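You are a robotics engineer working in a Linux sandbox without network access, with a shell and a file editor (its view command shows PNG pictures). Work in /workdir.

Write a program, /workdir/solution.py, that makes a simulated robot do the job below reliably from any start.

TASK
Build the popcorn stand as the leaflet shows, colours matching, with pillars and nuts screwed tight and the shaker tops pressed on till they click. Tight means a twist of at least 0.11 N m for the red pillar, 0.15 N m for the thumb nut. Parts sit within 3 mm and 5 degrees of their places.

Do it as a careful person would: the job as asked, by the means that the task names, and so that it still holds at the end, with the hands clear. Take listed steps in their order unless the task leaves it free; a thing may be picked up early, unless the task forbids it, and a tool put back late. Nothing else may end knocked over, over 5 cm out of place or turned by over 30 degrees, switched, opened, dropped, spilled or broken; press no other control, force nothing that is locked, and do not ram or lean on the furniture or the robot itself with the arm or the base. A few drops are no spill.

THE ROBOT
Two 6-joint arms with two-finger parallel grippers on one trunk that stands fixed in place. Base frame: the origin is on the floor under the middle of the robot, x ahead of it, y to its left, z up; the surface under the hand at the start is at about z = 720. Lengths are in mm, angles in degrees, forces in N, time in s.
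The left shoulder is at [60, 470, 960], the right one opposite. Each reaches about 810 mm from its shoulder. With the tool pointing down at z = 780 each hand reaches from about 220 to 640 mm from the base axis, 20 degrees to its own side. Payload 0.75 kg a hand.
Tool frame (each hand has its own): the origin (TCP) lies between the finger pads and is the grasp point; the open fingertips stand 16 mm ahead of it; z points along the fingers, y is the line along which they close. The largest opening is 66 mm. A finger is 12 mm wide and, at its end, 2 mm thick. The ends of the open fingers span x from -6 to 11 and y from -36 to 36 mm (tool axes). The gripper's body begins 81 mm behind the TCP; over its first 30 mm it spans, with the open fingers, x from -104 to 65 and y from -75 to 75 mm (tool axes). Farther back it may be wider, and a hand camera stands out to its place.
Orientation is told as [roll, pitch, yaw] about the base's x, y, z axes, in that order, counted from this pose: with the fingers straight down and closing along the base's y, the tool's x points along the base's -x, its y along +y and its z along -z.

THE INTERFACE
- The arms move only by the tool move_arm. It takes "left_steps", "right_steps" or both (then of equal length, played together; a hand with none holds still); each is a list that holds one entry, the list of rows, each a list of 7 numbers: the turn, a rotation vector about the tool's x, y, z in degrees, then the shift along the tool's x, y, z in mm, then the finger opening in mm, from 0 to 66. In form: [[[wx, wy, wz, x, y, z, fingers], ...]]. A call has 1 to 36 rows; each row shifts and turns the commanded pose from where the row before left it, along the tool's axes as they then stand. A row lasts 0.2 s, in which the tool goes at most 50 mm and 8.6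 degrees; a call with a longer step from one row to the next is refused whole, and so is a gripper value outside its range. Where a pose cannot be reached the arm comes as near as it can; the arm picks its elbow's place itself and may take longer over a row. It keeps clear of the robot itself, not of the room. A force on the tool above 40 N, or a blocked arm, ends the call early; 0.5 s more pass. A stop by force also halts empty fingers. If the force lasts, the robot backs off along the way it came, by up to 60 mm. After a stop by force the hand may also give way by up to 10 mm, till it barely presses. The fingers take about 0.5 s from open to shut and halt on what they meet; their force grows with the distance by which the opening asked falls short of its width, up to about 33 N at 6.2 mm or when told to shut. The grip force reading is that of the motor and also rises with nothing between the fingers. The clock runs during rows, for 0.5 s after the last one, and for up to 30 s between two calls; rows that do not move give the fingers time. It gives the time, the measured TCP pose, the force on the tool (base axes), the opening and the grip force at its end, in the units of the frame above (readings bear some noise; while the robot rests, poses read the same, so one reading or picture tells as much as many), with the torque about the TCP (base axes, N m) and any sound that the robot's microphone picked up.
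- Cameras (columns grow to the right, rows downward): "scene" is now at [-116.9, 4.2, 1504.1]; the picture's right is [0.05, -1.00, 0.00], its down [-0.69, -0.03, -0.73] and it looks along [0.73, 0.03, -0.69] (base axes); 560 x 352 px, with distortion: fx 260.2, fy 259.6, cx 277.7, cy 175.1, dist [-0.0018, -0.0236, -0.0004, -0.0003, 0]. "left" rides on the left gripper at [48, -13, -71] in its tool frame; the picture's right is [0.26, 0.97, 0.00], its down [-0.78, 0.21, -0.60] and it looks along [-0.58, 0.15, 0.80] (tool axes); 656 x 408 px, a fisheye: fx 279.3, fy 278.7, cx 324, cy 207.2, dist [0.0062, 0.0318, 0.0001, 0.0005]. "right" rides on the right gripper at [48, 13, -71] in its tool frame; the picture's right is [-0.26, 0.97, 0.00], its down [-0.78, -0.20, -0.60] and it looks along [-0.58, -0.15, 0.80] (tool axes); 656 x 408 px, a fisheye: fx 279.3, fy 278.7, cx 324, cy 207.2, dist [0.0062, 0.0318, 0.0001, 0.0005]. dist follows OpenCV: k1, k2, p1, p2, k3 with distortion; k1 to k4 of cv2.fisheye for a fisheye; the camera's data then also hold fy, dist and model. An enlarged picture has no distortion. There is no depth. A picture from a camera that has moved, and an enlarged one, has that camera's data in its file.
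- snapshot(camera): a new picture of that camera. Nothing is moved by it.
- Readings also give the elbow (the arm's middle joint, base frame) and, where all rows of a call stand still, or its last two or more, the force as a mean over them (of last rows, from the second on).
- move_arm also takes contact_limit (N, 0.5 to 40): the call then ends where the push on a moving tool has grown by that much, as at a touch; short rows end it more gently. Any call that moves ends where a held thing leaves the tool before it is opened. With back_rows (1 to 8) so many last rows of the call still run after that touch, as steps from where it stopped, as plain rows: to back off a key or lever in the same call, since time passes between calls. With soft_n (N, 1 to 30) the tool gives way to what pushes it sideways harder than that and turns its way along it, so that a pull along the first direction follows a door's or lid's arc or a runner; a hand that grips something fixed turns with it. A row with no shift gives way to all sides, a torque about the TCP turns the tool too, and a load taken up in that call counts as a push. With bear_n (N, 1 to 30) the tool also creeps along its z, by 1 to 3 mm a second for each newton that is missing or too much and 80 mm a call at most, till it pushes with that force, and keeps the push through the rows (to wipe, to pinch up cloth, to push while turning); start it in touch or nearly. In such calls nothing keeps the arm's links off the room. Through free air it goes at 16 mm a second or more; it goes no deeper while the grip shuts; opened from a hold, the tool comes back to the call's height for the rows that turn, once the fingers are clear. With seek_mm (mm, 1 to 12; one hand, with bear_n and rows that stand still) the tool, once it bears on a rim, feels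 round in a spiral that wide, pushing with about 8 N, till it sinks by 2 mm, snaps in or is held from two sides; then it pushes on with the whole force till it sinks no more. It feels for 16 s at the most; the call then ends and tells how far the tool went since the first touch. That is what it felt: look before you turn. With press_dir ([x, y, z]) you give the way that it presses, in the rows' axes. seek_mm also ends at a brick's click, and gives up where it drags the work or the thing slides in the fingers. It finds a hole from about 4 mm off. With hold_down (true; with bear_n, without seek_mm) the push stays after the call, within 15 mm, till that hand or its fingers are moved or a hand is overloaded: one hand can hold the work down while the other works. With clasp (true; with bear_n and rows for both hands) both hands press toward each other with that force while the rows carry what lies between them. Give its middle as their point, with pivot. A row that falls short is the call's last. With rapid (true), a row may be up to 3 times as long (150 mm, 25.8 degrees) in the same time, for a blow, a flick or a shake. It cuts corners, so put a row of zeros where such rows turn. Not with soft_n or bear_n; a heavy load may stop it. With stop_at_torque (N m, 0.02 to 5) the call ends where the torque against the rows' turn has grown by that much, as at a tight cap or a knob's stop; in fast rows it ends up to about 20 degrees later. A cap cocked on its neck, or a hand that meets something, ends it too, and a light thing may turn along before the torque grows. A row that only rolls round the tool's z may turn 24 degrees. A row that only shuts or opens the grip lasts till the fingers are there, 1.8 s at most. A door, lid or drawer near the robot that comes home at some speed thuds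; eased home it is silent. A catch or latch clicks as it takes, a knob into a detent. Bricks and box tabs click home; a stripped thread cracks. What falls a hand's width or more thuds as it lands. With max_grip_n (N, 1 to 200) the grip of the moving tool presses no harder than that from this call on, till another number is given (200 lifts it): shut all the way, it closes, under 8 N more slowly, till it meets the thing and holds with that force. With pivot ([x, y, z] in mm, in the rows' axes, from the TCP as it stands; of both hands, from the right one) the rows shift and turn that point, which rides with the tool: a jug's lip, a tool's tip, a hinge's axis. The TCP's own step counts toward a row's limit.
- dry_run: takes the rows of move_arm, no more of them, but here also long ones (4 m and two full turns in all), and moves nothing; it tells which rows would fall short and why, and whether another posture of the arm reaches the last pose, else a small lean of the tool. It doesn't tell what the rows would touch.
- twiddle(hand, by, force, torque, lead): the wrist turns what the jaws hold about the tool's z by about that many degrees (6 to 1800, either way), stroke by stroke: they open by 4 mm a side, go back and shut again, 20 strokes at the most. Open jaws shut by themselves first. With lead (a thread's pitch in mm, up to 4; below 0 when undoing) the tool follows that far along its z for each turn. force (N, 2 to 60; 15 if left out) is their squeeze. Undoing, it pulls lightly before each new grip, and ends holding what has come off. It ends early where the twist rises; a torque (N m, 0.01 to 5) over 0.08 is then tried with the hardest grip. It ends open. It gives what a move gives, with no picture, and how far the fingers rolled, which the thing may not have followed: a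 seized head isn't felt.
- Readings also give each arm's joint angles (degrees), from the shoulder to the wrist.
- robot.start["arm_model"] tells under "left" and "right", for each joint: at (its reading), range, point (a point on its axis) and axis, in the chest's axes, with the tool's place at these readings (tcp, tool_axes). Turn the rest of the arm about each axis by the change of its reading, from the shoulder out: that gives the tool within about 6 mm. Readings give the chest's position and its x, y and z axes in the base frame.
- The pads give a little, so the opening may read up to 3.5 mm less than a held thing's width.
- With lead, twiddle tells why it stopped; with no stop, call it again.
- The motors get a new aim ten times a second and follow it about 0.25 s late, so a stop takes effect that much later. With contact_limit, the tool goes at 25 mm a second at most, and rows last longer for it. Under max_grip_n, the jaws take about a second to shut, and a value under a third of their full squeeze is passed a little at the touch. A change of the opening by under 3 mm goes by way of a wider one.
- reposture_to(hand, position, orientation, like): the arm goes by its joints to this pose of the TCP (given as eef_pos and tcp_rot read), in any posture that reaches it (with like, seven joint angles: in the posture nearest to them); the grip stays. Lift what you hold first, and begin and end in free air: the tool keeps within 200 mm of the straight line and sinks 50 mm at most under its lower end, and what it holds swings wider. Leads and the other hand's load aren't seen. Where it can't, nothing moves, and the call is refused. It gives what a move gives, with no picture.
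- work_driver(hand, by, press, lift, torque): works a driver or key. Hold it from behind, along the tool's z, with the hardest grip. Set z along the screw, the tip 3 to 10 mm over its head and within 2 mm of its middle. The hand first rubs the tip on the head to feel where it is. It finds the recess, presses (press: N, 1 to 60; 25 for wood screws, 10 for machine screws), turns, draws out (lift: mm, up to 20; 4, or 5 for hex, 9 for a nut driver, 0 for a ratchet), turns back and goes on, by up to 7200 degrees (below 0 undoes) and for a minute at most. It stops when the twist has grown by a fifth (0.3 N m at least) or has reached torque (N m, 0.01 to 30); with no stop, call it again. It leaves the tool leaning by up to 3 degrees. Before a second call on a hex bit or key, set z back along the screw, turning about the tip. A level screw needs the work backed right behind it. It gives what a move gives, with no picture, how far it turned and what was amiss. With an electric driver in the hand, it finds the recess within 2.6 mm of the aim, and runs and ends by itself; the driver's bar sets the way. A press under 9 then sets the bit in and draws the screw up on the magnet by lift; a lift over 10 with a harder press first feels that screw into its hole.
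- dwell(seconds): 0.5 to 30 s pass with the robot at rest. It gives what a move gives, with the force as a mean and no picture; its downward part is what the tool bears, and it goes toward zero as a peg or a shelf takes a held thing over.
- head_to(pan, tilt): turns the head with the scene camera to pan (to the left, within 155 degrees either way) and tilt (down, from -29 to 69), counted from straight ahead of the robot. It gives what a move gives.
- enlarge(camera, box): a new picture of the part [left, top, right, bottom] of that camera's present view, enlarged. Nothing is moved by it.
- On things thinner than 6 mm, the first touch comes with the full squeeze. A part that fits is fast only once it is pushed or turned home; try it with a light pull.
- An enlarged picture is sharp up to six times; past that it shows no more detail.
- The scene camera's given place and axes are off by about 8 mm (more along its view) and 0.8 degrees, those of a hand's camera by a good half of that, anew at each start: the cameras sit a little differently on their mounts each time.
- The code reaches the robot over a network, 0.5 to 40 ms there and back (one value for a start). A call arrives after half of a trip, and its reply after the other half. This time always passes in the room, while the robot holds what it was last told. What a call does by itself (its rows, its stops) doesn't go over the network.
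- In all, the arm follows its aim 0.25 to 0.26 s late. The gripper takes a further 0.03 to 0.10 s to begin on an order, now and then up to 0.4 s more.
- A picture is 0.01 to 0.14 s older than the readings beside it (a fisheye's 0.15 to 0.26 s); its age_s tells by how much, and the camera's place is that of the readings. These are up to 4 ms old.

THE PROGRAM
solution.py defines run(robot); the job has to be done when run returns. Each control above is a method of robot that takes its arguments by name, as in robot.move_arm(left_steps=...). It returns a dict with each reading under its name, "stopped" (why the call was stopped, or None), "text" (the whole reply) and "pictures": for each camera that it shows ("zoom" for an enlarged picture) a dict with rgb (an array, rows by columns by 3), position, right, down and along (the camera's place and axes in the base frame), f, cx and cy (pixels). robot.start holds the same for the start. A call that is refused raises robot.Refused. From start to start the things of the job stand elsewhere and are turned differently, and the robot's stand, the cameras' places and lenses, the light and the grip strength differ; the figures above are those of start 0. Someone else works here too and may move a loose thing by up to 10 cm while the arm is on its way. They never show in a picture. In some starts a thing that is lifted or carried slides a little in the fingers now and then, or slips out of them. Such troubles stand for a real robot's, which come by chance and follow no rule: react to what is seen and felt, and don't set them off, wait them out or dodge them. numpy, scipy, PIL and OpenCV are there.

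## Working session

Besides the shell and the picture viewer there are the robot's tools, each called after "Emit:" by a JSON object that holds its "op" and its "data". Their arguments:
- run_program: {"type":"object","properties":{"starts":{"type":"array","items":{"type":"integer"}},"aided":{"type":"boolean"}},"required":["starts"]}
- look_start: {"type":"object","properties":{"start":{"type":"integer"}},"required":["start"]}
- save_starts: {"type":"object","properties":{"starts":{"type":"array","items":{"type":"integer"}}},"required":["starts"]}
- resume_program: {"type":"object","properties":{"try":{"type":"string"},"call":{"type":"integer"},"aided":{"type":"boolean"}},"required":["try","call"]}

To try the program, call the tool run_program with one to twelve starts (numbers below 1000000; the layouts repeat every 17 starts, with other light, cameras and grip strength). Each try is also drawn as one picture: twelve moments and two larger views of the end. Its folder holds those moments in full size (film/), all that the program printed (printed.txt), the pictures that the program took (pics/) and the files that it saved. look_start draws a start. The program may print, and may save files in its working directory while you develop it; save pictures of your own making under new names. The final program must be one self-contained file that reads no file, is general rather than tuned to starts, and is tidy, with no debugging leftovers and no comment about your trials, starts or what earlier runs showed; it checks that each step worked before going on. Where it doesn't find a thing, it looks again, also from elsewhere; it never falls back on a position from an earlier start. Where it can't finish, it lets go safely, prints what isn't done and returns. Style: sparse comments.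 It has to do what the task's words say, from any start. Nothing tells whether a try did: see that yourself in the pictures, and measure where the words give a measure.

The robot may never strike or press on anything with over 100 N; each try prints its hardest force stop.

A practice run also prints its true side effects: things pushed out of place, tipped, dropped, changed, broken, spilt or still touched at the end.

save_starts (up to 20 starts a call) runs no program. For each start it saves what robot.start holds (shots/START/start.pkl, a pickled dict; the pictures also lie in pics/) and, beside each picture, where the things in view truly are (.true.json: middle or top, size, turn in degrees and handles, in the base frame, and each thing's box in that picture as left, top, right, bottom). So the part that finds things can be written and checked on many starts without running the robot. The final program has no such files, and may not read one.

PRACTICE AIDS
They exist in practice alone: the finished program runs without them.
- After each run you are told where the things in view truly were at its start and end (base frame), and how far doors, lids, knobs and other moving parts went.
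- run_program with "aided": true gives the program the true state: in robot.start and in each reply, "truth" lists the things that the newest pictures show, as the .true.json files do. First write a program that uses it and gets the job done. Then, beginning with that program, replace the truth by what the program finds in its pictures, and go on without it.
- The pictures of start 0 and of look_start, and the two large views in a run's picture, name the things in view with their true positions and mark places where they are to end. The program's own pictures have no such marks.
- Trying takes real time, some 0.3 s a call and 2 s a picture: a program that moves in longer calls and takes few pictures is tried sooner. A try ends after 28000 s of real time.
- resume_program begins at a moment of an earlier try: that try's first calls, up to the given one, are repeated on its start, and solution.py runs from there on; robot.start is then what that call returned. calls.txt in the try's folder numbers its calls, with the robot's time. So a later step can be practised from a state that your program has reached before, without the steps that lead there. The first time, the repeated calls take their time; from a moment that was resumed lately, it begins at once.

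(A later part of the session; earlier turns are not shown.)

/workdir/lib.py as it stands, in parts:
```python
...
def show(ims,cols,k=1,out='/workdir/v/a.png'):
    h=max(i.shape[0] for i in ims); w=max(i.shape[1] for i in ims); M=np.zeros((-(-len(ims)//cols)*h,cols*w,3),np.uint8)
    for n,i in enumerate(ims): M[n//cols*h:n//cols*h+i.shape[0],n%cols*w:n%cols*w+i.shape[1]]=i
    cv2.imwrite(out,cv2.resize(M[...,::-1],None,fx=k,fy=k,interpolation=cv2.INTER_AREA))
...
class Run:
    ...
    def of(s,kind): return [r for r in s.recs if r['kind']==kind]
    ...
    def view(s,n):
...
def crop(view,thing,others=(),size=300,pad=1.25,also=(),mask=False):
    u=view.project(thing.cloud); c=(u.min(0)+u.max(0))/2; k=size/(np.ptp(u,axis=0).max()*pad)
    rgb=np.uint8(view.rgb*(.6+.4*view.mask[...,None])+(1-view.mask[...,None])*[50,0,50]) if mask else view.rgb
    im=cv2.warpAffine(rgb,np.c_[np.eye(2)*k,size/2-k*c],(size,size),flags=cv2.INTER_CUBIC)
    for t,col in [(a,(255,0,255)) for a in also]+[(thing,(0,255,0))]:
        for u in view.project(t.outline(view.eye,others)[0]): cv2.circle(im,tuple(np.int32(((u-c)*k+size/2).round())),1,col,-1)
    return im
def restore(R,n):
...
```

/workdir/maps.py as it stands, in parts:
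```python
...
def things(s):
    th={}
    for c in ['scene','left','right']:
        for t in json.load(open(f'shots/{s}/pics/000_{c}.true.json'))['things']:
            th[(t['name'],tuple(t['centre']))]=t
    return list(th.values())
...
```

```bash
cd /workdir && cat src/d_plan.py; cat lib.py; cat ttop.py
```

```text
# ---------------------------------------------------------------- planning

Grasp = namedtuple('Grasp', 'held opening width force cost')
Choice = namedtuple('Choice', 'cost arm grasp thing')
WORK_PLACE, WORK_YAW = vec(320, -35), -90.0
FLOORS = ('table', 'left board', 'right board')
# Where a round part can be held across: height, opening, width and a cost.
WAISTS = {PILLAR: [(29, 46, 24, 0)], NUT: [(12, 46, 24, 0)], TOP: [(12, 58, 37, 0)],
          SHAKER: [(37, 58, 37, 0), (59, 58, 34, 3)],
          TUB: [(52, OPEN, 53, 0), (70, OPEN, 56, 1), (16, 56, 46, 3), (7, 51, 44, 5)]}
HAND_BALLS = np.array([(x, y, -86, 14) for x in (-10, 10) for y in range(-66, 67, 22)] + [
    (56, -15, -81, 19), (35, -10, -88, 13), (-12, 0, -117, 32), (-55, 0, -125, 22),
    (-80, 0, -120, 22), (-100, 0, -114, 22), (0, 0, -160, 40), (0, 0, -200, 45)], float)


def hand_balls(arm, opening, held):
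    """The hand and what it holds as rows of x, y, z and radius."""
    heights = (16, 10, 3, -5, -14, -24, -35, -45, -60, -75)
    points = [finger(heights, opening, side, (-1, 0, 1)) for side in (-1, 1)]
    points += [held.cloud] if held else []
    return np.vstack([raised(np.vstack(points), 0), HAND_BALLS * [1, arm.sign, 1, 1]])


def gaps(arm, p, R, opening, things, held=None):
    """For each pose of the tool, how near the hand comes to any of the things."""
    balls = hand_balls(arm, opening, held)
    P = p[:, None] + balls[:, :3] @ np.swapaxes(R, 1, 2)
    gap = np.full(len(p), 80.0)
    for thing in things:
        near = thing.distance(p - 80 * R[..., 2]) < 230
        if near.any():
            gap[near] = np.minimum(gap[near], (thing.distance(P[near]) - balls[:, 3]).min(1))
    return gap


def tool_pose(held, p, R):
    """Where the tool is when the thing that it holds is at (p, R)."""
    R = R @ held.R.T
    return p - R @ held.p, R


def grasps(thing, final):
    """The ways to hold a thing, best first; final ones are fit for mounting it."""
    shape, ways = thing.shape, []

    def add(place, R, depth, opening, width, cost, force=200, across=PAD_X):
        held = thing.at(np.zeros(3), np.eye(3)).within(place - R @ vec(across, 0, depth), R)
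        ways.append(Grasp(held, opening, width, force, cost))

    flips = DOWN @ rz([0, 180])
    depths = {8: 0, 10.5: 0.8} if final else {8: 0, 10.5: 0.8, 13: 4}
    if shape is BASE:
        for x, lean, flip in product((-33, 33), range(-40, 41, 10), flips):
            add(vec(x, POCKET_Y, 14.5 + abs(lean) / 10), rz(90) @ ry(lean) @ flip,
                16, 50, 27, abs(lean) / 12)
    elif shape is RACK:
        for depth, flip in product((12, 13.5), flips):
            add(vec(-33, 0, 4), rz(90) @ flip, depth, 35, 11, 4 * (depth - 12))
    elif shape is SIGN:
        for lean, depth, flip in product((50, 55, 60), (6, 17.8), flips):
            add(vec(0, 35.5, 0), rx(lean - 90) @ rz(90) @ flip, depth, OPEN, 59,
                (lean - 50) / 30 + depth / 6)
        for x, flip in product((0, -45), flips):
            add(vec(x, 82, 0), rx(-90) @ flip, 8, 30, 4, 5)
    elif shape is TUB and final:
        for flip in flips:
            add(vec(0, 27.6, 76), rx(-5.4) @ flip, 8, 36, 3, 0, 15)
    else:
        waists, leans = (WAISTS[shape][:1], [0]) if final else (WAISTS[shape], range(-175, 181, 5))
        force = 15 if shape is TUB else 200
        for (height, opening, width, cost), lean, depth in product(waists, leans, depths):
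            add(Z * height, ry(lean) @ DOWN, depth, opening, width,
                cost + abs(lean) / 30 + depths[depth], force, PAD_X if lean else 0)
    return sorted(ways, key=lambda grasp: grasp.cost)


def snug(grasp):
    """The same grasp with the fingers opening only a little."""
    return grasp._replace(opening=min(grasp.opening, grasp.width + 12))


def rests(shape):
    """The turns in which a part is put down, the preferred one first."""
    if isinstance(shape, Plate):
        return [(np.eye(3), range(0, 360, 15))]
    return [(np.eye(3), (0,)), (lying(shape, 180), (-30, 0, 30))]


class Known(dict):
    """The things whose places are known, by name."""

    def __missing__(self, name):
        raise Setback(f'the {name} has been lost from sight')


class Planner:
    """Knows where things are and finds poses and paths between them."""

    def __init__(self, arms):
        self.arms = self.left, self.right = arms
        self.things, self.parts = Known(), {thing.name: thing for thing in round_parts()}
        self.begun, self.mounted = set(), set()
        self.keep_out, self.due = [], None
        self.random = np.random.default_rng(0)

    def note(self, *things):
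        """Notes where things are; the base lies level and takes along what is on it."""
        for thing in things:
            if thing.shape is BASE:
                self.things['base'] = levelled(thing)
                self.note(*map(self.seat, self.begun & set(self.things)))
            else:
                self.things[thing.name] = thing

    def last_seen(self, name):
        return self.things.get(name) or self.parts[name]

    def on_base(self, name):
        """A part of the finished stand, in the frame of the base."""
        thing = self.last_seen(name)
        return thing.at(SEATS[name].place, rx(90 * (thing.shape is SIGN)))

    def seat(self, name):
        base = self.last_seen('base')
        return self.on_base(name).moved(base.p, base.R)

    def others(self, *names):
        return [thing for name, thing in self.things.items() if name not in names]

    def headroom(self, arm, p, R, grasp):
        """How far the open fingers stay above the table and the boards."""
        return gaps(arm, p, R, grasp.opening, [self.things[name] for name in FLOORS])

    def choose(self, arm, grasp, thing, shifts=np.zeros((1, 3)), costs=0.0, yaws=(0,),
               roll=None, skip=(), rise=15):
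        """The best way for the hand to be on a thing, shifted and turned; None if none."""
        spins = np.arange(0, 360, 10) if isinstance(thing.shape, Round) else [0]
        turns = (rz(yaws)[:, None] @ thing.R @ rz(spins)).reshape(-1, 3, 3)
        axes = turns @ grasp.held.R.T
        turns = turns[(axes[:, 2, 2] < -0.3) & (abs(axes[:, 2, 1]) < 0.72)]
        M = np.tile(turns, (len(shifts), 1, 1))
        P = np.repeat(thing.middle + shifts, len(turns), 0) - M @ thing.shape.middle
        p, R = tool_pose(grasp.held, P, M)
        q = arm.inverse(p, R)
        cost = np.repeat(costs + np.zeros(len(shifts)), len(turns)) + grasp.cost
        cost += 6 * abs(R[:, 2, 1]) + 2 * (1 + R[:, 2, 2]) + ~arm.reaches(q, 6)
        cost += abs(q[:, 5] - arm.q[5]) / 400 if roll is None else abs(q[:, 5] - roll) / 60
        above, behind = arm.inverse(p + rise * Z, R), arm.inverse(p - 45 * R[..., 2], R)
        swerve = np.maximum(abs(above - q), abs(behind - q))[:, [3, 5]].max(1)
        cost += swerve / 30 + np.maximum(q[:, 1] - HIGHEST[1] + 7, 0) / 3
        fine = np.flatnonzero(arm.reaches(q, 0 if arm.held else 2) & arm.reaches(above)
                              & arm.reaches(behind) & (swerve < 45))
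        fine = fine[np.argsort(cost[fine])[:120]]
        if not len(fine):
            return None
        p, R, P, M, cost = p[fine], R[fine], P[fine], M[fine], cost[fine]
        solids, back = self.others(thing.name, *FLOORS, *skip), -R[..., 2]
        gap = np.min([gaps(arm, p + way, R, grasp.opening, solids)
                      for way in (3 * Z, 25 * back, 55 * back, 25 * Z, 55 * Z)], 0)
        low = self.headroom(arm, p, R, grasp)
        own = gaps(arm, -np.outer([0, 8, 16, 25], Z), np.tile(np.eye(3), (4, 1, 1)),
                   grasp.opening, [grasp.held]).min()
        cost += np.maximum(16 - gap, 0) ** 2 / 40
        if arm.held:
            cost[(gap < 1) | (low < -6)] = np.inf
        else:
            cost[(gap < 3) | (low < (-1 if thing.shape is SIGN else 1.2)) | (own < 0.9)] = np.inf
        i = cost.argmin()
        return Choice(cost[i], arm, grasp, thing.at(P[i], M[i])) if cost[i] < np.inf else None

    def ways_to_take(self, arms, thing, final=False, skip=()):
        ways = [self.choose(arm, grasp, thing, skip=skip)
                for arm in arms for grasp in grasps(thing, final)]
        return sorted(filter(None, ways), key=lambda way: way.cost)

    def way_to_put(self, arm, grasp, taker, turn, yaws=(0,)):
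        """The best free place, within easy reach of `taker`, to put a thing down so turned."""
        thing = rested(grasp.held.at(np.zeros(3), turn), 0)
        thing = thing.at(thing.p - thing.middle * [1, 1, 0])
        radius = norm(thing.cloud[:, :2]).max()
        P = grid(range(280, 640, 15), range(-620, 540, 15), [0])
        floors = floor_under(P[:, None] + raised(circle(0, 0, radius + 8, 12), 0), self.others())
        P[:, 2] = floors.max(1)
        room = np.min([other.distance(P + 15 * Z) - radius for other in
                       self.others(thing.name, *FLOORS) + self.keep_out], 0)
        reach, aside = norm((P - taker.origin)[:, :2]), self.things['wall'].distance(P)
        fine = (np.ptp(floors, axis=1) == 0) & (room > 22) & (reach > 250) & (reach < 578)
        fine &= aside + radius < TABLE_WIDTH - 60
        costs = np.maximum(70 - room, 0) / 20 + np.maximum(200 - aside, 0) / 50
        costs += abs(reach - 400) / 300
        P, costs = P[fine], costs[fine]
        if thing.name == self.due and radius < 15:
            corner = self.last_seen('base').place(vec(-110 * taker.sign, POCKET_Y, BASE.top))
            P, costs = np.vstack([P, corner]), np.r_[costs, 0]
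        return self.choose(arm, grasp, thing, P + 7 * Z * (thing.shape is SIGN), costs, yaws)

    def way_to_shift(self, thing, taker, skip=()):
        """How to take a thing and put it down handier, for `taker` if that can be done at once."""
        takes = self.ways_to_take(self.arms, thing, skip=skip)
        for (turn, yaws), direct in product(rests(thing.shape), (True, False)):
            best = np.inf, None
            for take in takes:
                user = taker if direct else take.arm
                if take.cost + take.grasp.cost < best[0] - 0.7 and (direct or user is not taker):
                    put = self.way_to_put(take.arm, take.grasp, user, turn, yaws)
                    if put and take.cost + put.cost < best[0]:
                        best = take.cost + put.cost, (take, put)
            if best[1]:
                return best[1]
        return None

    def way_to_mount(self, arm, grasp, seat):
        under = ['base', 'rack', seat.name.replace('top', 'shaker')]
        return self.choose(arm, snug(grasp), seat, roll=-135 if seat.shape in TIGHT else None,
                           skip=under[:1 if seat.shape is SHAKER else 3],
                           rise=SEATS[seat.name].entry + 22)

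    def way_to_drag(self, path):
        """The grip that takes the base farthest along the path, and how many poses that is."""
        poses = np.array([base.p for base in path]), np.array([base.R for base in path])
        options = []
        for way in self.ways_to_take(self.arms, path[0]):
            p, R = tool_pose(way.grasp.held, *poses)
            q = way.arm.inverse(p, R)
            solids = self.others('base', *FLOORS, *self.mounted)
            fine = way.arm.reaches(q, 3) & (gaps(way.arm, p, R, way.grasp.opening, solids) > 10)
            count = 1 + np.cumprod(fine[1:] & (abs(np.diff(q, axis=0)).max(1) < 20)).sum()
            if count > 1:
                options.append((count + 5 * (count == len(path)) - way.cost, way, count))
        if not options:
            raise Setback('the base cannot be reached')
        return max(options, key=lambda option: option[0])[1:]

    def route(self, arm, goal, margin=28.0):
        """Joint angles that lead up, over everything and down to the goal."""
        (a, A), (b, B) = arm.forward(arm.q), arm.forward(goal)
        solids, balls = self.others(), hand_balls(arm, arm.opening, arm.held)
        hang = max((balls[:, 3] - balls[:, :3] @ R[2]).max() for R in (A, B))
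        least = TABLE + 108 + hang if norm((a - b)[:2]) > 50 else min(a[2], b[2])
        best = -np.inf, None
        for higher, inward in product(range(0, 200, 25), (0, 12, 26)):
            up, down = arm.rise(arm.q, least + higher), arm.rise(goal, least + higher)
            over = arm.arc(up[-1], down[-1], -inward * arm.sign)
            path = np.vstack([up, over, down[-2::-1]])
            P, R = arm.forward(path)
            gap = gaps(arm, P, R, max(arm.opening, arm.width), solids, arm.held)
            gap = np.minimum(gap, 67 + margin - arm.bulge(path))
            wanted = np.minimum(norm((P - a)[:, :2]) / 3 + min(gap[0], margin / 2) - 3,
                                norm((P - b)[:, :2]) / 3 + min(gap[-1], margin / 2) - 3)
            spare = (gap - np.minimum(wanted, margin)).min()
            best = max(best, (spare, path[1:]), key=lambda option: option[0])
            if spare >= 0:
                break
        if best[0] < -8:
            raise Setback('there is no free way for the arm')
        return best[1]

    def viewpoints(self, arm, target, near, far, slant, margin):
        """Random joint angles from which the hand camera sees the target, and its places."""
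        random, n, gaze = self.random, 5000, ry(-19) @ Z
        way = unit(random.normal(Z, [slant, slant, 0], (n, 3)))
        R = swing(gaze, -way) @ rot(gaze * random.uniform(-180, 180, (n, 1)))
        eye = target + way * random.uniform(near, far, (n, 1))
        p = eye - R @ (CAMERA * [1, arm.sign, 1])
        q = arm.inverse(p, R)
        fine = arm.reaches(q, 6) & (R[:, 2, 2] < -0.55)
        fine &= (p[:, 2] > TABLE + 110 + margin) & (p[:, 0] > 250)
        fine[fine] = gaps(arm, p[fine], R[fine], OPEN, self.others(), arm.held) > margin
        if not fine.any():
            raise Setback('no place to look from')
        return q[fine], eye[fine]

    def varied_views(self, arm, target, count):
        """A round of viewpoints that differ as much as they can in every joint."""
        q, _ = self.viewpoints(arm, target, 230, 480, 0.5, 70)
        spaced = q / [12, 15, 25, 25, 25, 70]
        picked = [norm(spaced - spaced.mean(0)).argmin()]
        while len(picked) < count:
            picked.append(norm(spaced[:, None] - spaced[picked]).min(1).argmax())
        return sorted(q[picked], key=lambda q: q[5])

    def base_path(self):
        """Poses that lead the base out from between the boards, round, and to the work place."""
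        base, yaw = self.things['base'], heading(self.things['base'].R[:, 0])
        middle = np.mean([self.things[name].p[1] for name in FLOORS[1:]])
        turn = wrap(WORK_YAW - yaw)
        marks = [(*base.p[:2], yaw), (*WORK_PLACE, yaw + turn)]
        if abs(turn) > 12:
            marks[1:1] = [(362, middle, yaw), (362, middle, yaw + turn)]
        if marks[-2][0] > WORK_PLACE[0] + 20 and abs(middle - WORK_PLACE[1]) > 30:
            marks[-1:-1] = [(WORK_PLACE[0], middle, yaw + turn)]
        path = [base]
        for a, b in zip(np.array(marks), np.array(marks[1:])):
            for x, y, yaw in np.linspace(a, b, int(norm((b - a) / [10, 10, 3.5])) + 2)[1:]:
                path.append(base.at(vec(x, y, base.p[2]), rz(yaw)))
        return path
import os,pickle,types,json,glob,sys,time
for f in sorted(glob.glob('/workdir/src/[a-z]_*.py')): exec(compile(open(f).read(),f,'exec'))
from maps import things as true_things
np.set_printoptions(precision=2, suppress=True, linewidth=220)
def log(*a): print(*a)
def log_move(*a): pass
def pic(f):
    c=json.load(open(f[:-4]+'.json')); c['rgb']=cv2.imread(f)[...,::-1].copy(); return c
def sview(c): return Camera(c,vec(*c['position']),camera_axes(c))
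def zooms(s): return [sview(pic(f)) for f in sorted(glob.glob(glob.glob('/workdir/runs/02[45]_start%d'%s)[0]+'/pics/*zoom.png'))] if s>33 else [sview(c) for c in pickle.load(open('/workdir/runs/005_start%d/survey.pkl'%s,'rb'))[1:7]]
def draw(im,view,thing,col=(0,255,0),others=(),k=1):
    for u in view.project(thing.outline(view.eye,others)[0]): cv2.circle(im,tuple(np.int32(((u+.5)*k-.5).round())),1 if k>1 else 0,col,-1)
def show(ims,cols,k=1,out='/workdir/v/a.png'):
    h=max(i.shape[0] for i in ims); w=max(i.shape[1] for i in ims); M=np.zeros((-(-len(ims)//cols)*h,cols*w,3),np.uint8)
    for n,i in enumerate(ims): M[n//cols*h:n//cols*h+i.shape[0],n%cols*w:n%cols*w+i.shape[1]]=i
    cv2.imwrite(out,cv2.resize(M[...,::-1],None,fx=k,fy=k,interpolation=cv2.INTER_AREA))
_d=open('/workdir/src/dbg.py').read(); exec(_d[_d.index('SH = '):_d.index('def rec(')])
from build import records
class Run:
    def __init__(s,name):
        s.dir=glob.glob('/workdir/runs/%s*'%name)[0]; s.recs=[unpack(r) for r in records(name)]; s.by={r['n']:r for r in s.recs if r['kind'] in('view','top')}; s.c={}; s.casts={}
        fs=sorted([f for f in glob.glob(s.dir+'/pics/*t.png') if '/000_' not in f],key=lambda f:int(f.split('/')[-1].split('_')[0])); vs=[r for r in s.recs if r['kind'] in('view','probe')]
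        if len(fs)!=len(vs): print('pics',len(fs),'views',len(vs))
        s.files={r['n']:f for r,f in zip(vs,fs[-len(vs):] if len(fs)>len(vs) else fs)}
    def of(s,kind): return [r for r in s.recs if r['kind']==kind]
    def cast(s,side):
        if side not in s.casts: s.casts[side]=np.median([s.view(v).cast for v in s.of('cal')[-1]['shots'] if s.by[v['V']]['side']==side],0)
        return s.casts[side]
    def view(s,n):
        n=n['V'] if isinstance(n,dict) else n
        if n not in s.c:
            r=s.by[n]
            if r['kind']=='top':
                rgb=cv2.imread(s.dir+'/top%d.png'%n)[...,::-1].copy(); c=next((c for c in s.of('cal') if c['top']['V']==n),r); v=View(dict(rgb=rgb,f=r['f'],cx=r['c'][0],cy=r['c'][1]),c['eye'],c['Rc'],rgb.sum(2)==0)
            else:
                A=types.SimpleNamespace(camera=lambda *a:(r['eye'],r['Rc']),raw=r['raw'],errors=r['errors'],width=r['width'],R=r['R'],p=r['p'],sign=1 if r['side']=='left' else -1,cast=s.cast(r['side']) if n>s.of('cal')[-1]['n'] else None)
                v=hand_view(A,pic(s.files[n]))
            v.rec=r; s.c[n]=v
            if len(s.c)>40: s.c.pop(next(iter(s.c)))
        return s.c[n]
def crop(view,thing,others=(),size=300,pad=1.25,also=(),mask=False):
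    u=view.project(thing.cloud); c=(u.min(0)+u.max(0))/2; k=size/(np.ptp(u,axis=0).max()*pad)
    rgb=np.uint8(view.rgb*(.6+.4*view.mask[...,None])+(1-view.mask[...,None])*[50,0,50]) if mask else view.rgb
    im=cv2.warpAffine(rgb,np.c_[np.eye(2)*k,size/2-k*c],(size,size),flags=cv2.INTER_CUBIC)
    for t,col in [(a,(255,0,255)) for a in also]+[(thing,(0,255,0))]:
        for u in view.project(t.outline(view.eye,others)[0]): cv2.circle(im,tuple(np.int32(((u-c)*k+size/2).round())),1,col,-1)
    return im
def restore(R,n):
    "a Builder in the state of the step before call n"
    S=[s for s in R.of('state') if s['n']<=n][-1]
    class Rob:
        start=pickle.load(open('/workdir/runs/025_start46/d.pkl','rb'))['start']
        class Refused(Exception): pass
    B=Builder(Rob()); vars(B).update(S['B']); B.things=Known(B.things)
    for A,a in zip(B.arms,S['arms']): vars(A).update(a)
    return B
from lib import *
out=[]
for d in sorted(glob.glob('runs/04[23]_*')):
    try: rs=[unpack(r) for r in records(d[5:])]
    except Exception as e: continue
    V={r['n']:r for r in rs if r['kind']=='view'}
    last=None
    for r in rs:
        if r['kind']=='fit' and r['who']=='check_hold' : last=r if r['thing'].shape is TOP else None
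        if r['kind']=='fit' and r['who']=='sight' and r['thing'].shape is SHAKER: sh=r['found']
        if r['kind']=='move' and 'push_home' in r['who'] and last:
            v=V[last['views'][0]['V']]; h=last['found'].within(v['p'],v['R'])
            out.append((round(r['p'][2]-sh.p[2]-56,1),round(h.p[2],1),round(h.p[0],1),round(180-h.tilt,1),r['width'],d[5:],last['thing'].name)); last=None
out.sort()
for o in out[:12]+out[-3:]: print(*o)
print(len(out),np.percentile([o[0] for o in out],[10,50,90]),np.percentile([o[1] for o in out],[10,50,90]))
```

```bash
cd /workdir && grep -h "SETBACK" runs/04[23]_*/log.txt runs/050_*/log.txt | sed 's/SETBACK [0-9]* //; s/\(blue\|red\|yellow\|left\|right\) //' | sort | uniq -c | sort -rn; for d in runs/04[23]_* runs/050_*; do echo "$d: $(tail -1 $d/printed.txt | cut -c1-420)"; done
```

```text
      8 the top has to be taken another way
      7 a place is out of reach
      6 the top has swung round in the fingers
      5 the sign is not home and fast
      3 the shaker has to be taken another way
      3 the fingers did not shut on the nut
      2 the top is no longer where it was
      2 the top cannot be reached
      2 the shaker is no longer where it was
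      2 the fingers did not shut on the top
      2 the fingers did not shut on the pillar
      2 hand out of reach, approached as far as the arm can
      1 the tub is no longer where it was
      1 the top is not in its place
      1 the shaker is not in the hand as it should be
      1 the nut is no longer where it was
      1 the nut has to be taken another way
      1 the hand does not get to the nut
      1 the fingers did not shut on the sign
      1 the fingers did not get round the shaker
      1 stopped in row 9 (hand): the held thing left the tool; the commanded pose is now the measured one
runs/042_start1037: t 1606.5 []
runs/042_start1038: t 1571.6 []
runs/042_start1039: t 1735.8 ['1312 a place is out of reach']
runs/042_start1040: t 1814.8 []
runs/042_start1042: t 1695.8 []
runs/042_start1046: t 1766.5 ['97 the yellow shaker is no longer where it was', '1102 right hand out of reach, approached as far as the arm can', '1419 the red top has swung round in the fingers']
runs/042_start1049: t 1649.4 []
runs/042_start1051: t 1674.2 ['1303 the yellow top has swung round in the fingers']
runs/042_start1052: t 1890.7 ['1215 the red shaker is no longer where it was', '1232 a place is out of reach', '1242 a place is out of reach', '1255 a place is out of reach', '1268 a place is out of reach', '1285 a place is out of reach']
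runs/042_start1053: t 1982.5 ['139 the fingers did not shut on the right nut', '165 the fingers did not shut on the right nut', '191 the hand does not get to the right nut', '718 the fingers did not shut on the right nut', '1023 the sign is not home and fast', '1052 the sign is not home and fast']
runs/043_start1057: t 1843.6 ['930 the fingers did not shut on the sign', '1183 the blue shaker has to be taken another way', '1456 the red top has to be taken another way']
runs/043_start1058: t 1768.5 []
runs/043_start1060: t 1844.9 ['719 the right nut is no longer where it was', '1277 the blue top has swung round in the fingers']
runs/043_start1061: t 1752.5 ['846 the sign is not home and fast', '1077 stopped in row 9 (right hand): the held thing left the tool; the commanded pose is now the measured one', '1251 the fingers did not get round the red shaker']
runs/043_start1062: t 1654.1 []
runs/043_start1064: t 838.5 []
runs/043_start1065: t 1760.9 ['358 the fingers did not shut on the right pillar', '931 the sign is not home and fast']
runs/043_start1067: t 1898.1 ['1356 the yellow top is not in its place', '1390 the yellow top has to be taken another way', '1400 the yellow top has to be taken another way', '1421 the fingers did not shut on the yellow top', '1445 the fingers did not shut on the yellow top', '1458 the yellow top has to be taken another way', '1468 the yellow top is no longer where it was', '1499 the yellow top cannot be reached', '1507 the yellow top c
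runs/043_start1069: t 1643.3 ['1157 the red shaker has to be taken another way']
runs/043_start1070: t 1633.4 ['133 the right nut has to be taken another way']
runs/050_start1071: t 1629.0 ['1275 the yellow top has swung round in the fingers']
runs/050_start1072: t 1633.0 ['808 the sign is not home and fast']
runs/050_start1073: t 1627.0 []
runs/050_start1074: t 1757.8 ['1110 the blue shaker has to be taken another way']
runs/050_start1076: t 1719.9 ['1075 the blue shaker is not in the hand as it should be']
runs/050_start1080: t 1742.4 ['350 left hand out of reach, approached as far as the arm can', '375 the fingers did not shut on the right pillar', '1033 the red tub is no longer where it was', '1371 the red top has to be taken another way', '1395 the red top has swung round in the fingers']
runs/050_start1081: t 1733.3 ['1201 the blue top has to be taken another way', '1212 the blue top has to be taken another way', '1225 the blue top has to be taken another way', '1233 the blue top is no longer where it was', '1264 the blue top has swung round in the fingers']
runs/050_start1083: t 1669.7 ['611 a place is out of reach']
runs/050_start1084: t 1711.7 []
runs/050_start1085: t 1505.3 []
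```

```bash
cd /workdir && cat lg.sh; bash lg.sh 050_start1081 1185 1300 | grep -v "^    \." | cut -c1-170; ls runs/050_start1081; cat build.py | head -60
```

```text
# lg.sh RUN [from to] : non-move lines ; lm.sh for moves
f=$(ls -d runs/$1* | head -1)/log.txt
awk -v a=${2:-0} -v b=${3:-999999} -v m=${M:-0} '$1=="."{n=$2; if(!m) next} n>=a&&n<=b' $f | tr -s ' ' | sed 's/\[ /[/g; s/ \]/]/g; s/np.float64//g; s/array//g; s/\.\([] ]\)/\1/g' | cut -c1-${W:-170}
 fit 1195 sight base 0.67 d [0 -0.1 0.7] r [-0.1 0 -0] 
 fit 1195 sight base 0.91 d [-0.2 -0.2 -0.6] r [-0.1 0 0.2] 
 fit 1195 on_seat red shaker 0.88 d [0.6 0.3 0.3] r [-0.2 0.1 -0] 
 on seat red shaker 0.88 [0.63 0.32 0.33] 0.2
STEP 1195 t 1467.5 real 1493 mount blue top
 fit 1198 spot blue top 0.93 d [-0.2 -0.8 0.4] r [22.9 -3.9 -0.3] 
 spot 1198 blue top 0.93 [558.5 -443 736.5] tilt 8 
 fit 1201 grip blue top 0.89 d [-0 0.7 -0.9] r [3.1 -15.6 0] 
SETBACK 1201 the blue top has to be taken another way
STEP 1201 t 1476.4 real 1502 mount blue top
 fit 1205 spot base 0.74 d [-0.7 0.9 -0.4] r [-0.2 -0.3 0.1] 
 spot 1205 base 0.74 [313.6 -32.9 729.6] tilt 0 
 fit 1208 grip blue top 0.73 d [0.6 2.4 -1.1] r [-5.3 -14.4 -0] 
 fit 1212 grip blue top 0.57 d [0.3 -0.2 -1.5] r [-2 2.5 -0.4] 
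SETBACK 1212 the blue top has to be taken another way
STEP 1212 t 1489.5 real 1515 mount blue top
 fit 1217 spot base 0.76 d [0.7 -0 -0.2] r [-0.3 -0.1 -0] 
 spot 1217 base 0.76 [314.3 -33 729.8] tilt 0 
 fit 1220 grip blue top 0.57 d [0.1 0.1 0.1] r [-11.8 -13.9 -0.3] 
 fit 1225 grip blue top 0.38 d [1.1 -2 -0.3] r [-32.7 -3.1 -3.8] 
SETBACK 1225 the blue top has to be taken another way
STEP 1225 t 1503.8 real 1528 mount blue top
 fit 1230 spot base 0.74 d [0.1 -0.5 -0.7] r [-0.4 0 0.1] 
 spot 1230 base 0.74 [314.5 -33.5 729.3] tilt 0 
 shift blue top ('right', (1.7), ([490., -275., 737]), 0)
 fit 1233 grip blue top 0.21 d [-0.8 -0.6 -0.1] r [-22.6 -17.8 -1.4] 
SETBACK 1233 the blue top is no longer where it was
STEP 1233 t 1520.0 real 1542 mount blue top
 spot 1241 blue top 0.69 [559.9 -441.9 728.9] tilt 12 
 fit 1241 spot red top 0.78 d [0.4 0.8 0.1] r [0.2 0.2 0] 
 spot 1241 red top 0.78 [461.3 -395.5 737.4] tilt 0 
 fit 1245 spot blue top 0.81 d [-0.2 -1 1.4] r [6.5 0.6 -0.8] 
 spot 1245 blue top 0.81 [559.7 -442.9 733.3] tilt 6 
 fit 1245 spot red top 0.95 d [-0.2 -0 -0.4] r [0 0.5 0] 
 spot 1245 red top 0.95 [461.1 -395.5 737] tilt 0 
 fit 1248 spot base 0.74 d [-0 0.5 -0.2] r [-0.4 -0.2 -0.1] 
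 spot 1248 base 0.74 [314.4 -33.1 729.8] tilt 0 
 fit 1251 grip blue top 0.73 d [0.6 1.8 -0.1] r [-11.5 -0.5 -0] 
 fit 1251 spot red top 0.91 d [-0.3 -0.5 -0.6] r [-0.2 0.3 0] 
 spot 1251 red top 0.91 [460.8 -396 736.5] tilt 1 
 fit 1255 grip blue top 0.61 d [-0.1 -0.3 -0.9] r [-0.6 -1.2 -0] 
 fit 1261 check_hold blue top 0.27 d [0.3 -0.5 1.6] r [-2.7 0 -0.1] 
 fit 1261 check_hold blue top 0.97 d [0.4 -1.2 2.4] r [37.7 -0.3 1.7] 
 fit 1264 check_hold blue top 0.90 d [-0 0.2 -0.1] r [-0.2 0 0] 
SETBACK 1264 the blue top has swung round in the fingers
 fit 1268 check_hold blue top 0.96 d [0 -0.2 0.3] r [0.2 0.1 0] 
 fit 1268 spot yellow top 0.79 d [-2.6 1.8 -1.7] r [-0.1 -0.2 -0] 
 spot 1268 yellow top 0.79 [331.9 -363.7 726.5] tilt 1 
STEP 1275 t 1578.2 real 1608 mount blue top
 fit 1279 spot base 0.72 d [-0.2 -0.8 -0.4] r [-0.4 -0.1 0] 
 spot 1279 base 0.72 [314.2 -34 729.6] tilt 0 
 fit 1282 spot blue top 0.99 d [0.8 1.5 -2.1] r [0.2 0.1 -0] 
 spot 1282 blue top 0.99 [446.3 -288.3 740.2] tilt 1 
 fit 1282 spot red top 0.84 d [-2 -2.3 0.2] r [-0.1 -0.3 0] 
 spot 1282 red top 0.84 [458.8 -398.4 737.4] tilt 0 
 fit 1285 grip blue top 0.96 d [-0.7 0.2 -2.8] r [-0.9 -0.4 0] 
 fit 1285 spot yellow top 0.82 d [1.6 -0.3 -1.6] r [-0.2 0.1 -0] 
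 spot 1285 yellow top 0.82 [333.4 -364 726.6] tilt 1 
 fit 1290 grip blue top 0.96 d [-0 0.2 -0.7] r [-0.8 -0.6 0] 
 fit 1296 check_hold blue top 0.95 d [0.3 -1.4 -0] r [-0.2 -0.2 0] 
 fit 1299 check_hold blue top 0.90 d [-0.1 0 -0.1] r [-0 -0.3 0] 
 fit 1299 sight base 0.72 d [-0.3 0.2 -1] r [-0.4 0.5 0.2] 
 fit 1299 sight blue shaker 0.82 d [0.4 0.3 0.2] r [0.1 -0 -0] 
calls.txt
film
film.png
log.txt
pics
printed.txt
rec.pkl
solution.py
top15.png
top168.png
top203.png
top95.png
"""build.py final | dev [until=NAME] [most=N] [from=RUN:STEPNAME|RUN:call] [test=file]"""
import sys,glob,re,pickle,base64,ast
src=''.join(open(f).read() for f in sorted(glob.glob('/workdir/src/[a-z]_*.py')))
def records(run):
    with open(glob.glob('/workdir/runs/%s*'%run)[0]+'/rec.pkl','rb') as f:
        while True:
            try: yield pickle.load(f)
            except EOFError: return
if __name__=='__main__':
  if sys.argv[1]=='final':
    src=''.join(l for l in src.splitlines(True) if not re.match(r'\s*log(_\w+)?\(',l) and '#dbg' not in l)
    print('long lines',[i+1 for i,l in enumerate(src.splitlines()) if len(l)>104])
  else:
    src+=open('/workdir/src/dbg.py').read()
    for k,v in (a.split('=') for a in sys.argv[2:]):
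        if k=='from':
            run,at=v.split(':'); r=next(r for r in records(run) if r['kind']=='state' and at in(r['step'][-1],str(r['n'])))
            print('resume at call',r['n']); src+='G["state"]=%r\n'%base64.b64encode(pickle.dumps(r))
        elif k=='patch': src+=open(v).read()
        elif k=='test': src+=open(v).read()+'\nG["test"]=test\n'
        else: src+='G[%r]=%r\n'%(k,int(v) if v.isdigit() else v)
  ast.parse(src); open('/workdir/solution.py','w').write(src); print(len(src.splitlines()),'lines')
```

```bash
cd /workdir && export OMP_NUM_THREADS=1 && cat > tedge.py <<'EOF'
from lib import *
R=Run('050_start1081'); ims=[]
for r in R.of('fit'):
    if r['thing'].name=='blue top' and 1195<r['n']<1262 and r['who']!='check_hold':
        v=R.view(r['views'][-1]); print(r['n'],r['who'],r['spread'],r['thing'].R[:,2],r['found'].R[:,2],r['found'].middle,round(r['score'],2))
        ims.append(crop(v,r['found'],pad=2.0,size=380))
for r in R.of('spot'):
    if r['thing'].name=='blue top': print(r['n'],r['found'].middle,r['found'].R[:,2],round(r['score'],2))
B=restore(R,1200); print(B.things['right board'].p,B.things['right board'].R)
show(ims,4)
EOF
python tedge.py; sed -n '/^BOARD/,+3p;/^TOP/,+2p;/^NUT/,+2p' src/b_shapes.py; sed -n '/^class Round/,/^class Block/p' src/b_shapes.py
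```

```text
1198 spot [4, 4, 1.5, 14, 14, 5] [0.17 0.46 0.87] [0.11 0.08 0.99] [ 558.51 -442.97  736.54] 0.93
1201 grip [4, 4, 1.5, 14, 14, 0] [0.11 0.08 0.99] [-0.16  0.03  0.99] [ 558.48 -442.29  735.63] 0.89
1208 grip [4, 4, 1.5, 14, 14, 0] [-0.16  0.03  0.99] [-0.4   0.12  0.91] [ 559.1  -439.84  734.58] 0.73
1212 grip [2, 2, 1.5, 14, 14, 5] [-0.4   0.12  0.91] [-0.36  0.15  0.92] [ 559.4  -440.02  733.12] 0.57
1220 grip [4, 4, 1.5, 14, 14, 5] [-0.36  0.15  0.92] [-0.57  0.33  0.76] [ 559.47 -439.94  734.81] 0.57
1225 grip [2, 2, 1.5, 14, 14, 5] [-0.57  0.33  0.76] [-0.56  0.71  0.42] [ 560.56 -441.92  734.56] 0.38
1233 grip [4, 4, 1.5, 14, 14, 5] [-0.56  0.71  0.42] [-0.6   0.8  -0.07] [ 559.73 -442.56  740.4 ] 0.21
1245 spot [4, 4, 1.5, 14, 14, 5] [-0.02  0.21  0.98] [-0.01  0.1   0.99] [ 559.73 -442.92  733.25] 0.81
1251 grip [4, 4, 1.5, 14, 14, 0] [-0.01  0.1   0.99] [-0.02  0.3   0.95] [ 560.32 -441.11  733.14] 0.73
1255 grip [2, 2, 1.5, 14, 14, 5] [-0.02  0.3   0.95] [-0.04  0.31  0.95] [ 560.18 -441.38  732.23] 0.61
95 [ 556.35 -439.63  736.81] [ 0.04 -0.3   0.95] 0.78
168 [ 556.74 -439.6   736.43] [-0.   -0.3   0.95] 0.82
203 [ 557.2  -439.98  736.19] [ 0.03 -0.31  0.95] 0.76
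666 [ 559.45 -440.86  734.59] [ 0.01 -0.31  0.95] 0.83
670 [ 560.05 -441.42  734.33] [-0.01 -0.32  0.95] 0.66
1087 [ 559.39 -442.17  732.8 ] [ 0.   -0.29  0.96] 0.82
1090 [ 558.67 -442.14  733.34] [0.17 0.46 0.87] 0.79
1198 [ 558.51 -442.97  736.54] [0.11 0.08 0.99] 0.93
1241 [ 559.91 -441.94  728.86] [-0.02  0.21  0.98] 0.69
1245 [ 559.73 -442.92  733.25] [-0.01  0.1   0.99] 0.81
1282 [ 446.3  -288.33  740.15] [ 0.01 -0.01  1.  ] 0.99
[ 546.37 -298.2   721.17] [[ 0.    1.    0.01]
 [-1.    0.    0.01]
 [ 0.01 -0.01  1.  ]]
BOARD = Plate(oblong(-130, -140, 130, 140, 12), 0, 9)
LEAFLET = Plate(oblong(-210, 0, 210, 297), -30, 0)
PILLAR = Round([(12.5, 0), (12.5, 44.5), (3, 44.5), (3, 62.5)],
               rings=[(12.5, 0, 0), (12.5, 44.5, 0.5), (2.2, 62.5, 0)], sides=[0, 2],
NUT = Round([(12.5, 0), (12.5, 16), (11.3, 18.8), (8.5, 20)],
            rings=[(12.5, 0, 0), (12.5, 20, 4)], sides=[0],
            paint=[(12.5, 7), (12.5, 14), (7, 20)])
TOP = Round([(19, 0), (19, 15), (18, 16)],
            rings=[(19, 0, 0), (19, 16, 1.2)], sides=[0],
            paint=[(19, 8), (14, 16), (5, 16)])
class Round:
    """A body of revolution.

    The profile lists (radius, height); rings are its visible circles as (radius,
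    height, rounding); sides are the profile's segments that show as straight
    edges; paint is where it bears its colour.
    """

    def __init__(self, profile, rings, sides, paint):
        self.profile, self.rings, self.sides = np.array(profile, float), rings, sides
        self.section = Figure([mirrored(profile)], 0.25)
        self.radius, self.top = self.profile.max(0)
        self.cloud = np.vstack([raised(circle(0, 0, r, 12), z) for r, z in profile])
        self.paint = np.vstack([raised(circle(0, 0, r, 19), z) for r, z in paint])
        self.middle = Z * self.top / 2
        self.size = norm(self.cloud - self.middle).max()

    def distance(self, P):
        return self.section.distance(np.hypot(P[..., 0], P[..., 1]), P[..., 2])

    def outline(self, eye):
        points, ways = [], []
        for r, z, rounding in self.rings:
            out = raised(circle(0, 0, 1, int(min(max(12 + 2 * r, 450 * r / norm(eye)), 64))), 0)
            core = out * (r - rounding) + Z * (z - rounding)
            sight = eye - core
            slope = np.arctan2(-(sight * out).sum(1), sight[:, 2])[:, None]
            keep = (slope[:, 0] > 0) & (slope[:, 0] < np.pi / 2) | (rounding < 2)
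            slope = np.where(slope > 0, np.minimum(slope, np.pi / 2), np.minimum(-slope, 0.8))
            points.append((core + rounding * (out * np.cos(slope) + Z * np.sin(slope)))[keep])
            ways.append(np.cross(Z, out)[keep])
        for i in self.sides:
            (r0, z0), (r1, z1) = self.profile[i:i + 2]
            c = (r0 + (r1 - r0) * (eye[2] - z0) / (z1 - z0)) / (norm(eye[:2]) + 1e-9)
            for sign in (-1, 1) if abs(c) < 1 else ():
                out = rz(heading(eye) + sign * np.degrees(np.arccos(c)))[:, 0]
                a, b = out * r0 + Z * z0, out * r1 + Z * z1
                n = int(norm(np.cross(b - a, unit(eye - a))) * 6 / self.radius) + 1
                points.append(a + np.outer(np.arange(n) + 0.5, b - a) / n)
                ways.append(np.tile(unit(b - a), (n, 1)))
        points, ways = np.vstack(points), np.vstack(ways)
        seen = self.shows(points, eye)
        return points[seen], ways[seen]

    def facing(self, eye):
        """How squarely each spot of paint shows from `eye`."""
        (r0, z0), (r1, z1) = self.profile[:2]
        outward = unit(self.paint * [1, 1, 0]) - Z * (r1 - r0) / (z1 - z0)
        outward[self.paint[:, 2] == self.top] = Z
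        return ramp((outward * unit(eye - self.paint)).sum(1), 0.12, 0.38)

    def shows(self, points, eye):
        steps = np.arange(1.5, 2 * self.size, 1.5)[:, None, None]
        return self.distance(points + steps * unit(eye - points)).min(0) > -0.3


class Stack:
    """The shape of several things that stand on one another."""

    def __init__(self, things):
        self.things, self.middle, self.cloud = things, things[0].middle, things[0].cloud

    def outline(self, eye):
        outlines = [thing.outline(eye, [other for other in self.things[1:] if other is not thing])
                    for thing in self.things]
        return [np.vstack(part) for part in zip(*outlines)]


TABLE, TABLE_WIDTH = 720.0, 1200.0
AREA = np.array([[250.0, -650.0], [830.0, 560.0]])
PAD_X = 2.3
POCKETS = {'blue': -66.0, 'yellow': 0.0, 'red': 66.0}
STUDS = {'left': -119.0, 'right': 119.0}
POCKET_Y, STUD_Y, SLOT_Y = -53.0, 22.0, 42.0

BASE = Plate(oblong(-135, -82.5, 135, 82.5, 12), 0, 20, floor=12,
             holes=[circle(x, POCKET_Y, 20) for x in POCKETS.values()])
RACK = Plate(oblong(-133, -38, 133, 54, 12), 0, 8,
             holes=[*(circle(x, 0, 27.35) for x in POCKETS.values()),
                    *(circle(x, 0, 3.9, 12) for x in STUDS.values()),
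                    oblong(-15.65, SLOT_Y - 2.5, 15.65, SLOT_Y + 2.5)])
SIGN = Plate(mirrored([(12.6, 0), (14.6, 2), (14.7, 18), (29.8, 18), (29.8, 50.6),
                       (65, 55), (65, 92)]), -2, 2, marks=[oblong(-62, 57.7, 62, 89.1)], step=3)
BOARD = Plate(oblong(-130, -140, 130, 140, 12), 0, 9)
LEAFLET = Plate(oblong(-210, 0, 210, 297), -30, 0)
PILLAR = Round([(12.5, 0), (12.5, 44.5), (3, 44.5), (3, 62.5)],
               rings=[(12.5, 0, 0), (12.5, 44.5, 0.5), (2.2, 62.5, 0)], sides=[0, 2],
               paint=[(12.5, 8), (12.5, 22), (12.5, 36)])
NUT = Round([(12.5, 0), (12.5, 16), (11.3, 18.8), (8.5, 20)],
            rings=[(12.5, 0, 0), (12.5, 20, 4)], sides=[0],
            paint=[(12.5, 7), (12.5, 14), (7, 20)])
TUB = Round([(21, 0), (29, 85), (27, 85), (19, 3)],
            rings=[(21, 0, 0), (29, 85, 0)], sides=[0],
            paint=[(22.5, 15), (25, 42), (27.5, 70)])
SHAKER = Round([(19, 0), (19, 50), (17.8, 52.8), (15.4, 55), (15.4, 64.5), (13.9, 66)],
               rings=[(19, 0, 0), (19, 19, 0), (19, 41, 0), (19, 54, 4), (15.4, 66, 1.5)],
               sides=[0, 3], paint=[(19, 22), (19, 38)])
TOP = Round([(19, 0), (19, 15), (18, 16)],
            rings=[(19, 0, 0), (19, 16, 1.2)], sides=[0],
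            paint=[(19, 8), (14, 16), (5, 16)])

# The parts in the leaflet's order: place on the base, arm, and the part to aim by.
# A part meets its stud or hole `entry` above its place and sinks freely to `rest` above it.
Seat = namedtuple('Seat', 'place side guide entry rest')
SEATS = {
    **{f'{s} pillar': Seat(vec(x, STUD_Y, 20), s, 'base', 11, 4.2) for s, x in STUDS.items()},
    'rack': Seat(vec(0, STUD_Y, 64.5), 'left', 'base', 18, 0),
    **{f'{s} nut': Seat(vec(x, STUD_Y, 72.5), s, 'rack', 10, 6) for s, x in STUDS.items()},
    'sign': Seat(vec(0, STUD_Y + SLOT_Y, 54.5), 'left', 'rack', 18, 0),
    **{f'{c} tub': Seat(vec(x, STUD_Y, 20), 'right', 'rack', 53, 0) for c, x in POCKETS.items()},
    **{f'{c} shaker': Seat(vec(x, POCKET_Y, 12), 'right', 'base', 8, 0)
       for c, x in POCKETS.items()},
    **{f'{c} top': Seat(vec(x, POCKET_Y, 68), 'right', f'{c} shaker', 10, 0)
       for c, x in POCKETS.items()}}
TIGHT = {PILLAR: 0.11, NUT: 0.15}


class Thing:
    """A shape at a place."""

    def __init__(self, name, shape, p=np.zeros(3), R=np.eye(3), colour=None):
        self.name, self.shape, self.p, self.R, self.colour = name, shape, p, R, colour

    def at(self, p, R=None):
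        return Thing(self.name, self.shape, p, self.R if R is None else R, self.colour)

    def place(self, local):
        return local @ self.R.T + self.p

    def moved(self, p, R):
        """The thing as seen from outside the frame (p, R) that it is given in."""
        return self.at(p + R @ self.p, R @ self.R)

    def within(self, p, R):
        return self.at((self.p - p) @ R, R.T @ self.R)

    def local(self, P):
        return (P - self.p) @ self.R

    @property
    def middle(self):
        return self.place(self.shape.middle)

    @property
    def cloud(self):
        return self.place(self.shape.cloud)

    @property
    def tilt(self):
        return between(self.R[:, 2], Z)

    @property
    def aspect(self):
        """The direction from which the thing shows well."""
        return Z + 0.7 * self.R[:, 2] * (self.shape is SIGN)

    def distance(self, P):
        return self.shape.distance(self.local(P))

    def outline(self, eye, others=()):
        """The edges seen from `eye`, as points and directions."""
        points, ways = self.shape.outline(self.local(eye))
        points, ways = self.place(points), ways @ self.R.T
        for other in others:
            rays = unit(eye - points)
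            along = ((other.middle - points) * rays).sum(1)
            near = norm(other.middle - points - along[:, None] * rays) < other.shape.size
            if near.any() and other.shape.size < 170:
                steps = np.arange(-other.shape.size, other.shape.size, 2.5)[:, None]
                steps = np.clip(along[near] + steps, 4, norm(eye - points[near]))
                passed = points[near] + steps[..., None] * rays[near]
                near[near] = other.distance(passed).min(0) < 0.8
                points, ways = points[~near], ways[~near]
        return points, ways


def finger(heights, opening, side, across=(-1, 1)):
    """Points on a finger's two faces at these heights of the tool's frame."""
    u, v, z = grid(across, (0, 1), heights).T
    x = np.interp(z, [-45, 16], [0, PAD_X]) + u * np.interp(z, [-75, -45, 16], [22, 29, 6])
    return np.c_[x, side * (opening / 2 + v * np.minimum(2 + 0.38 * (16 - z), 25)), z]
```

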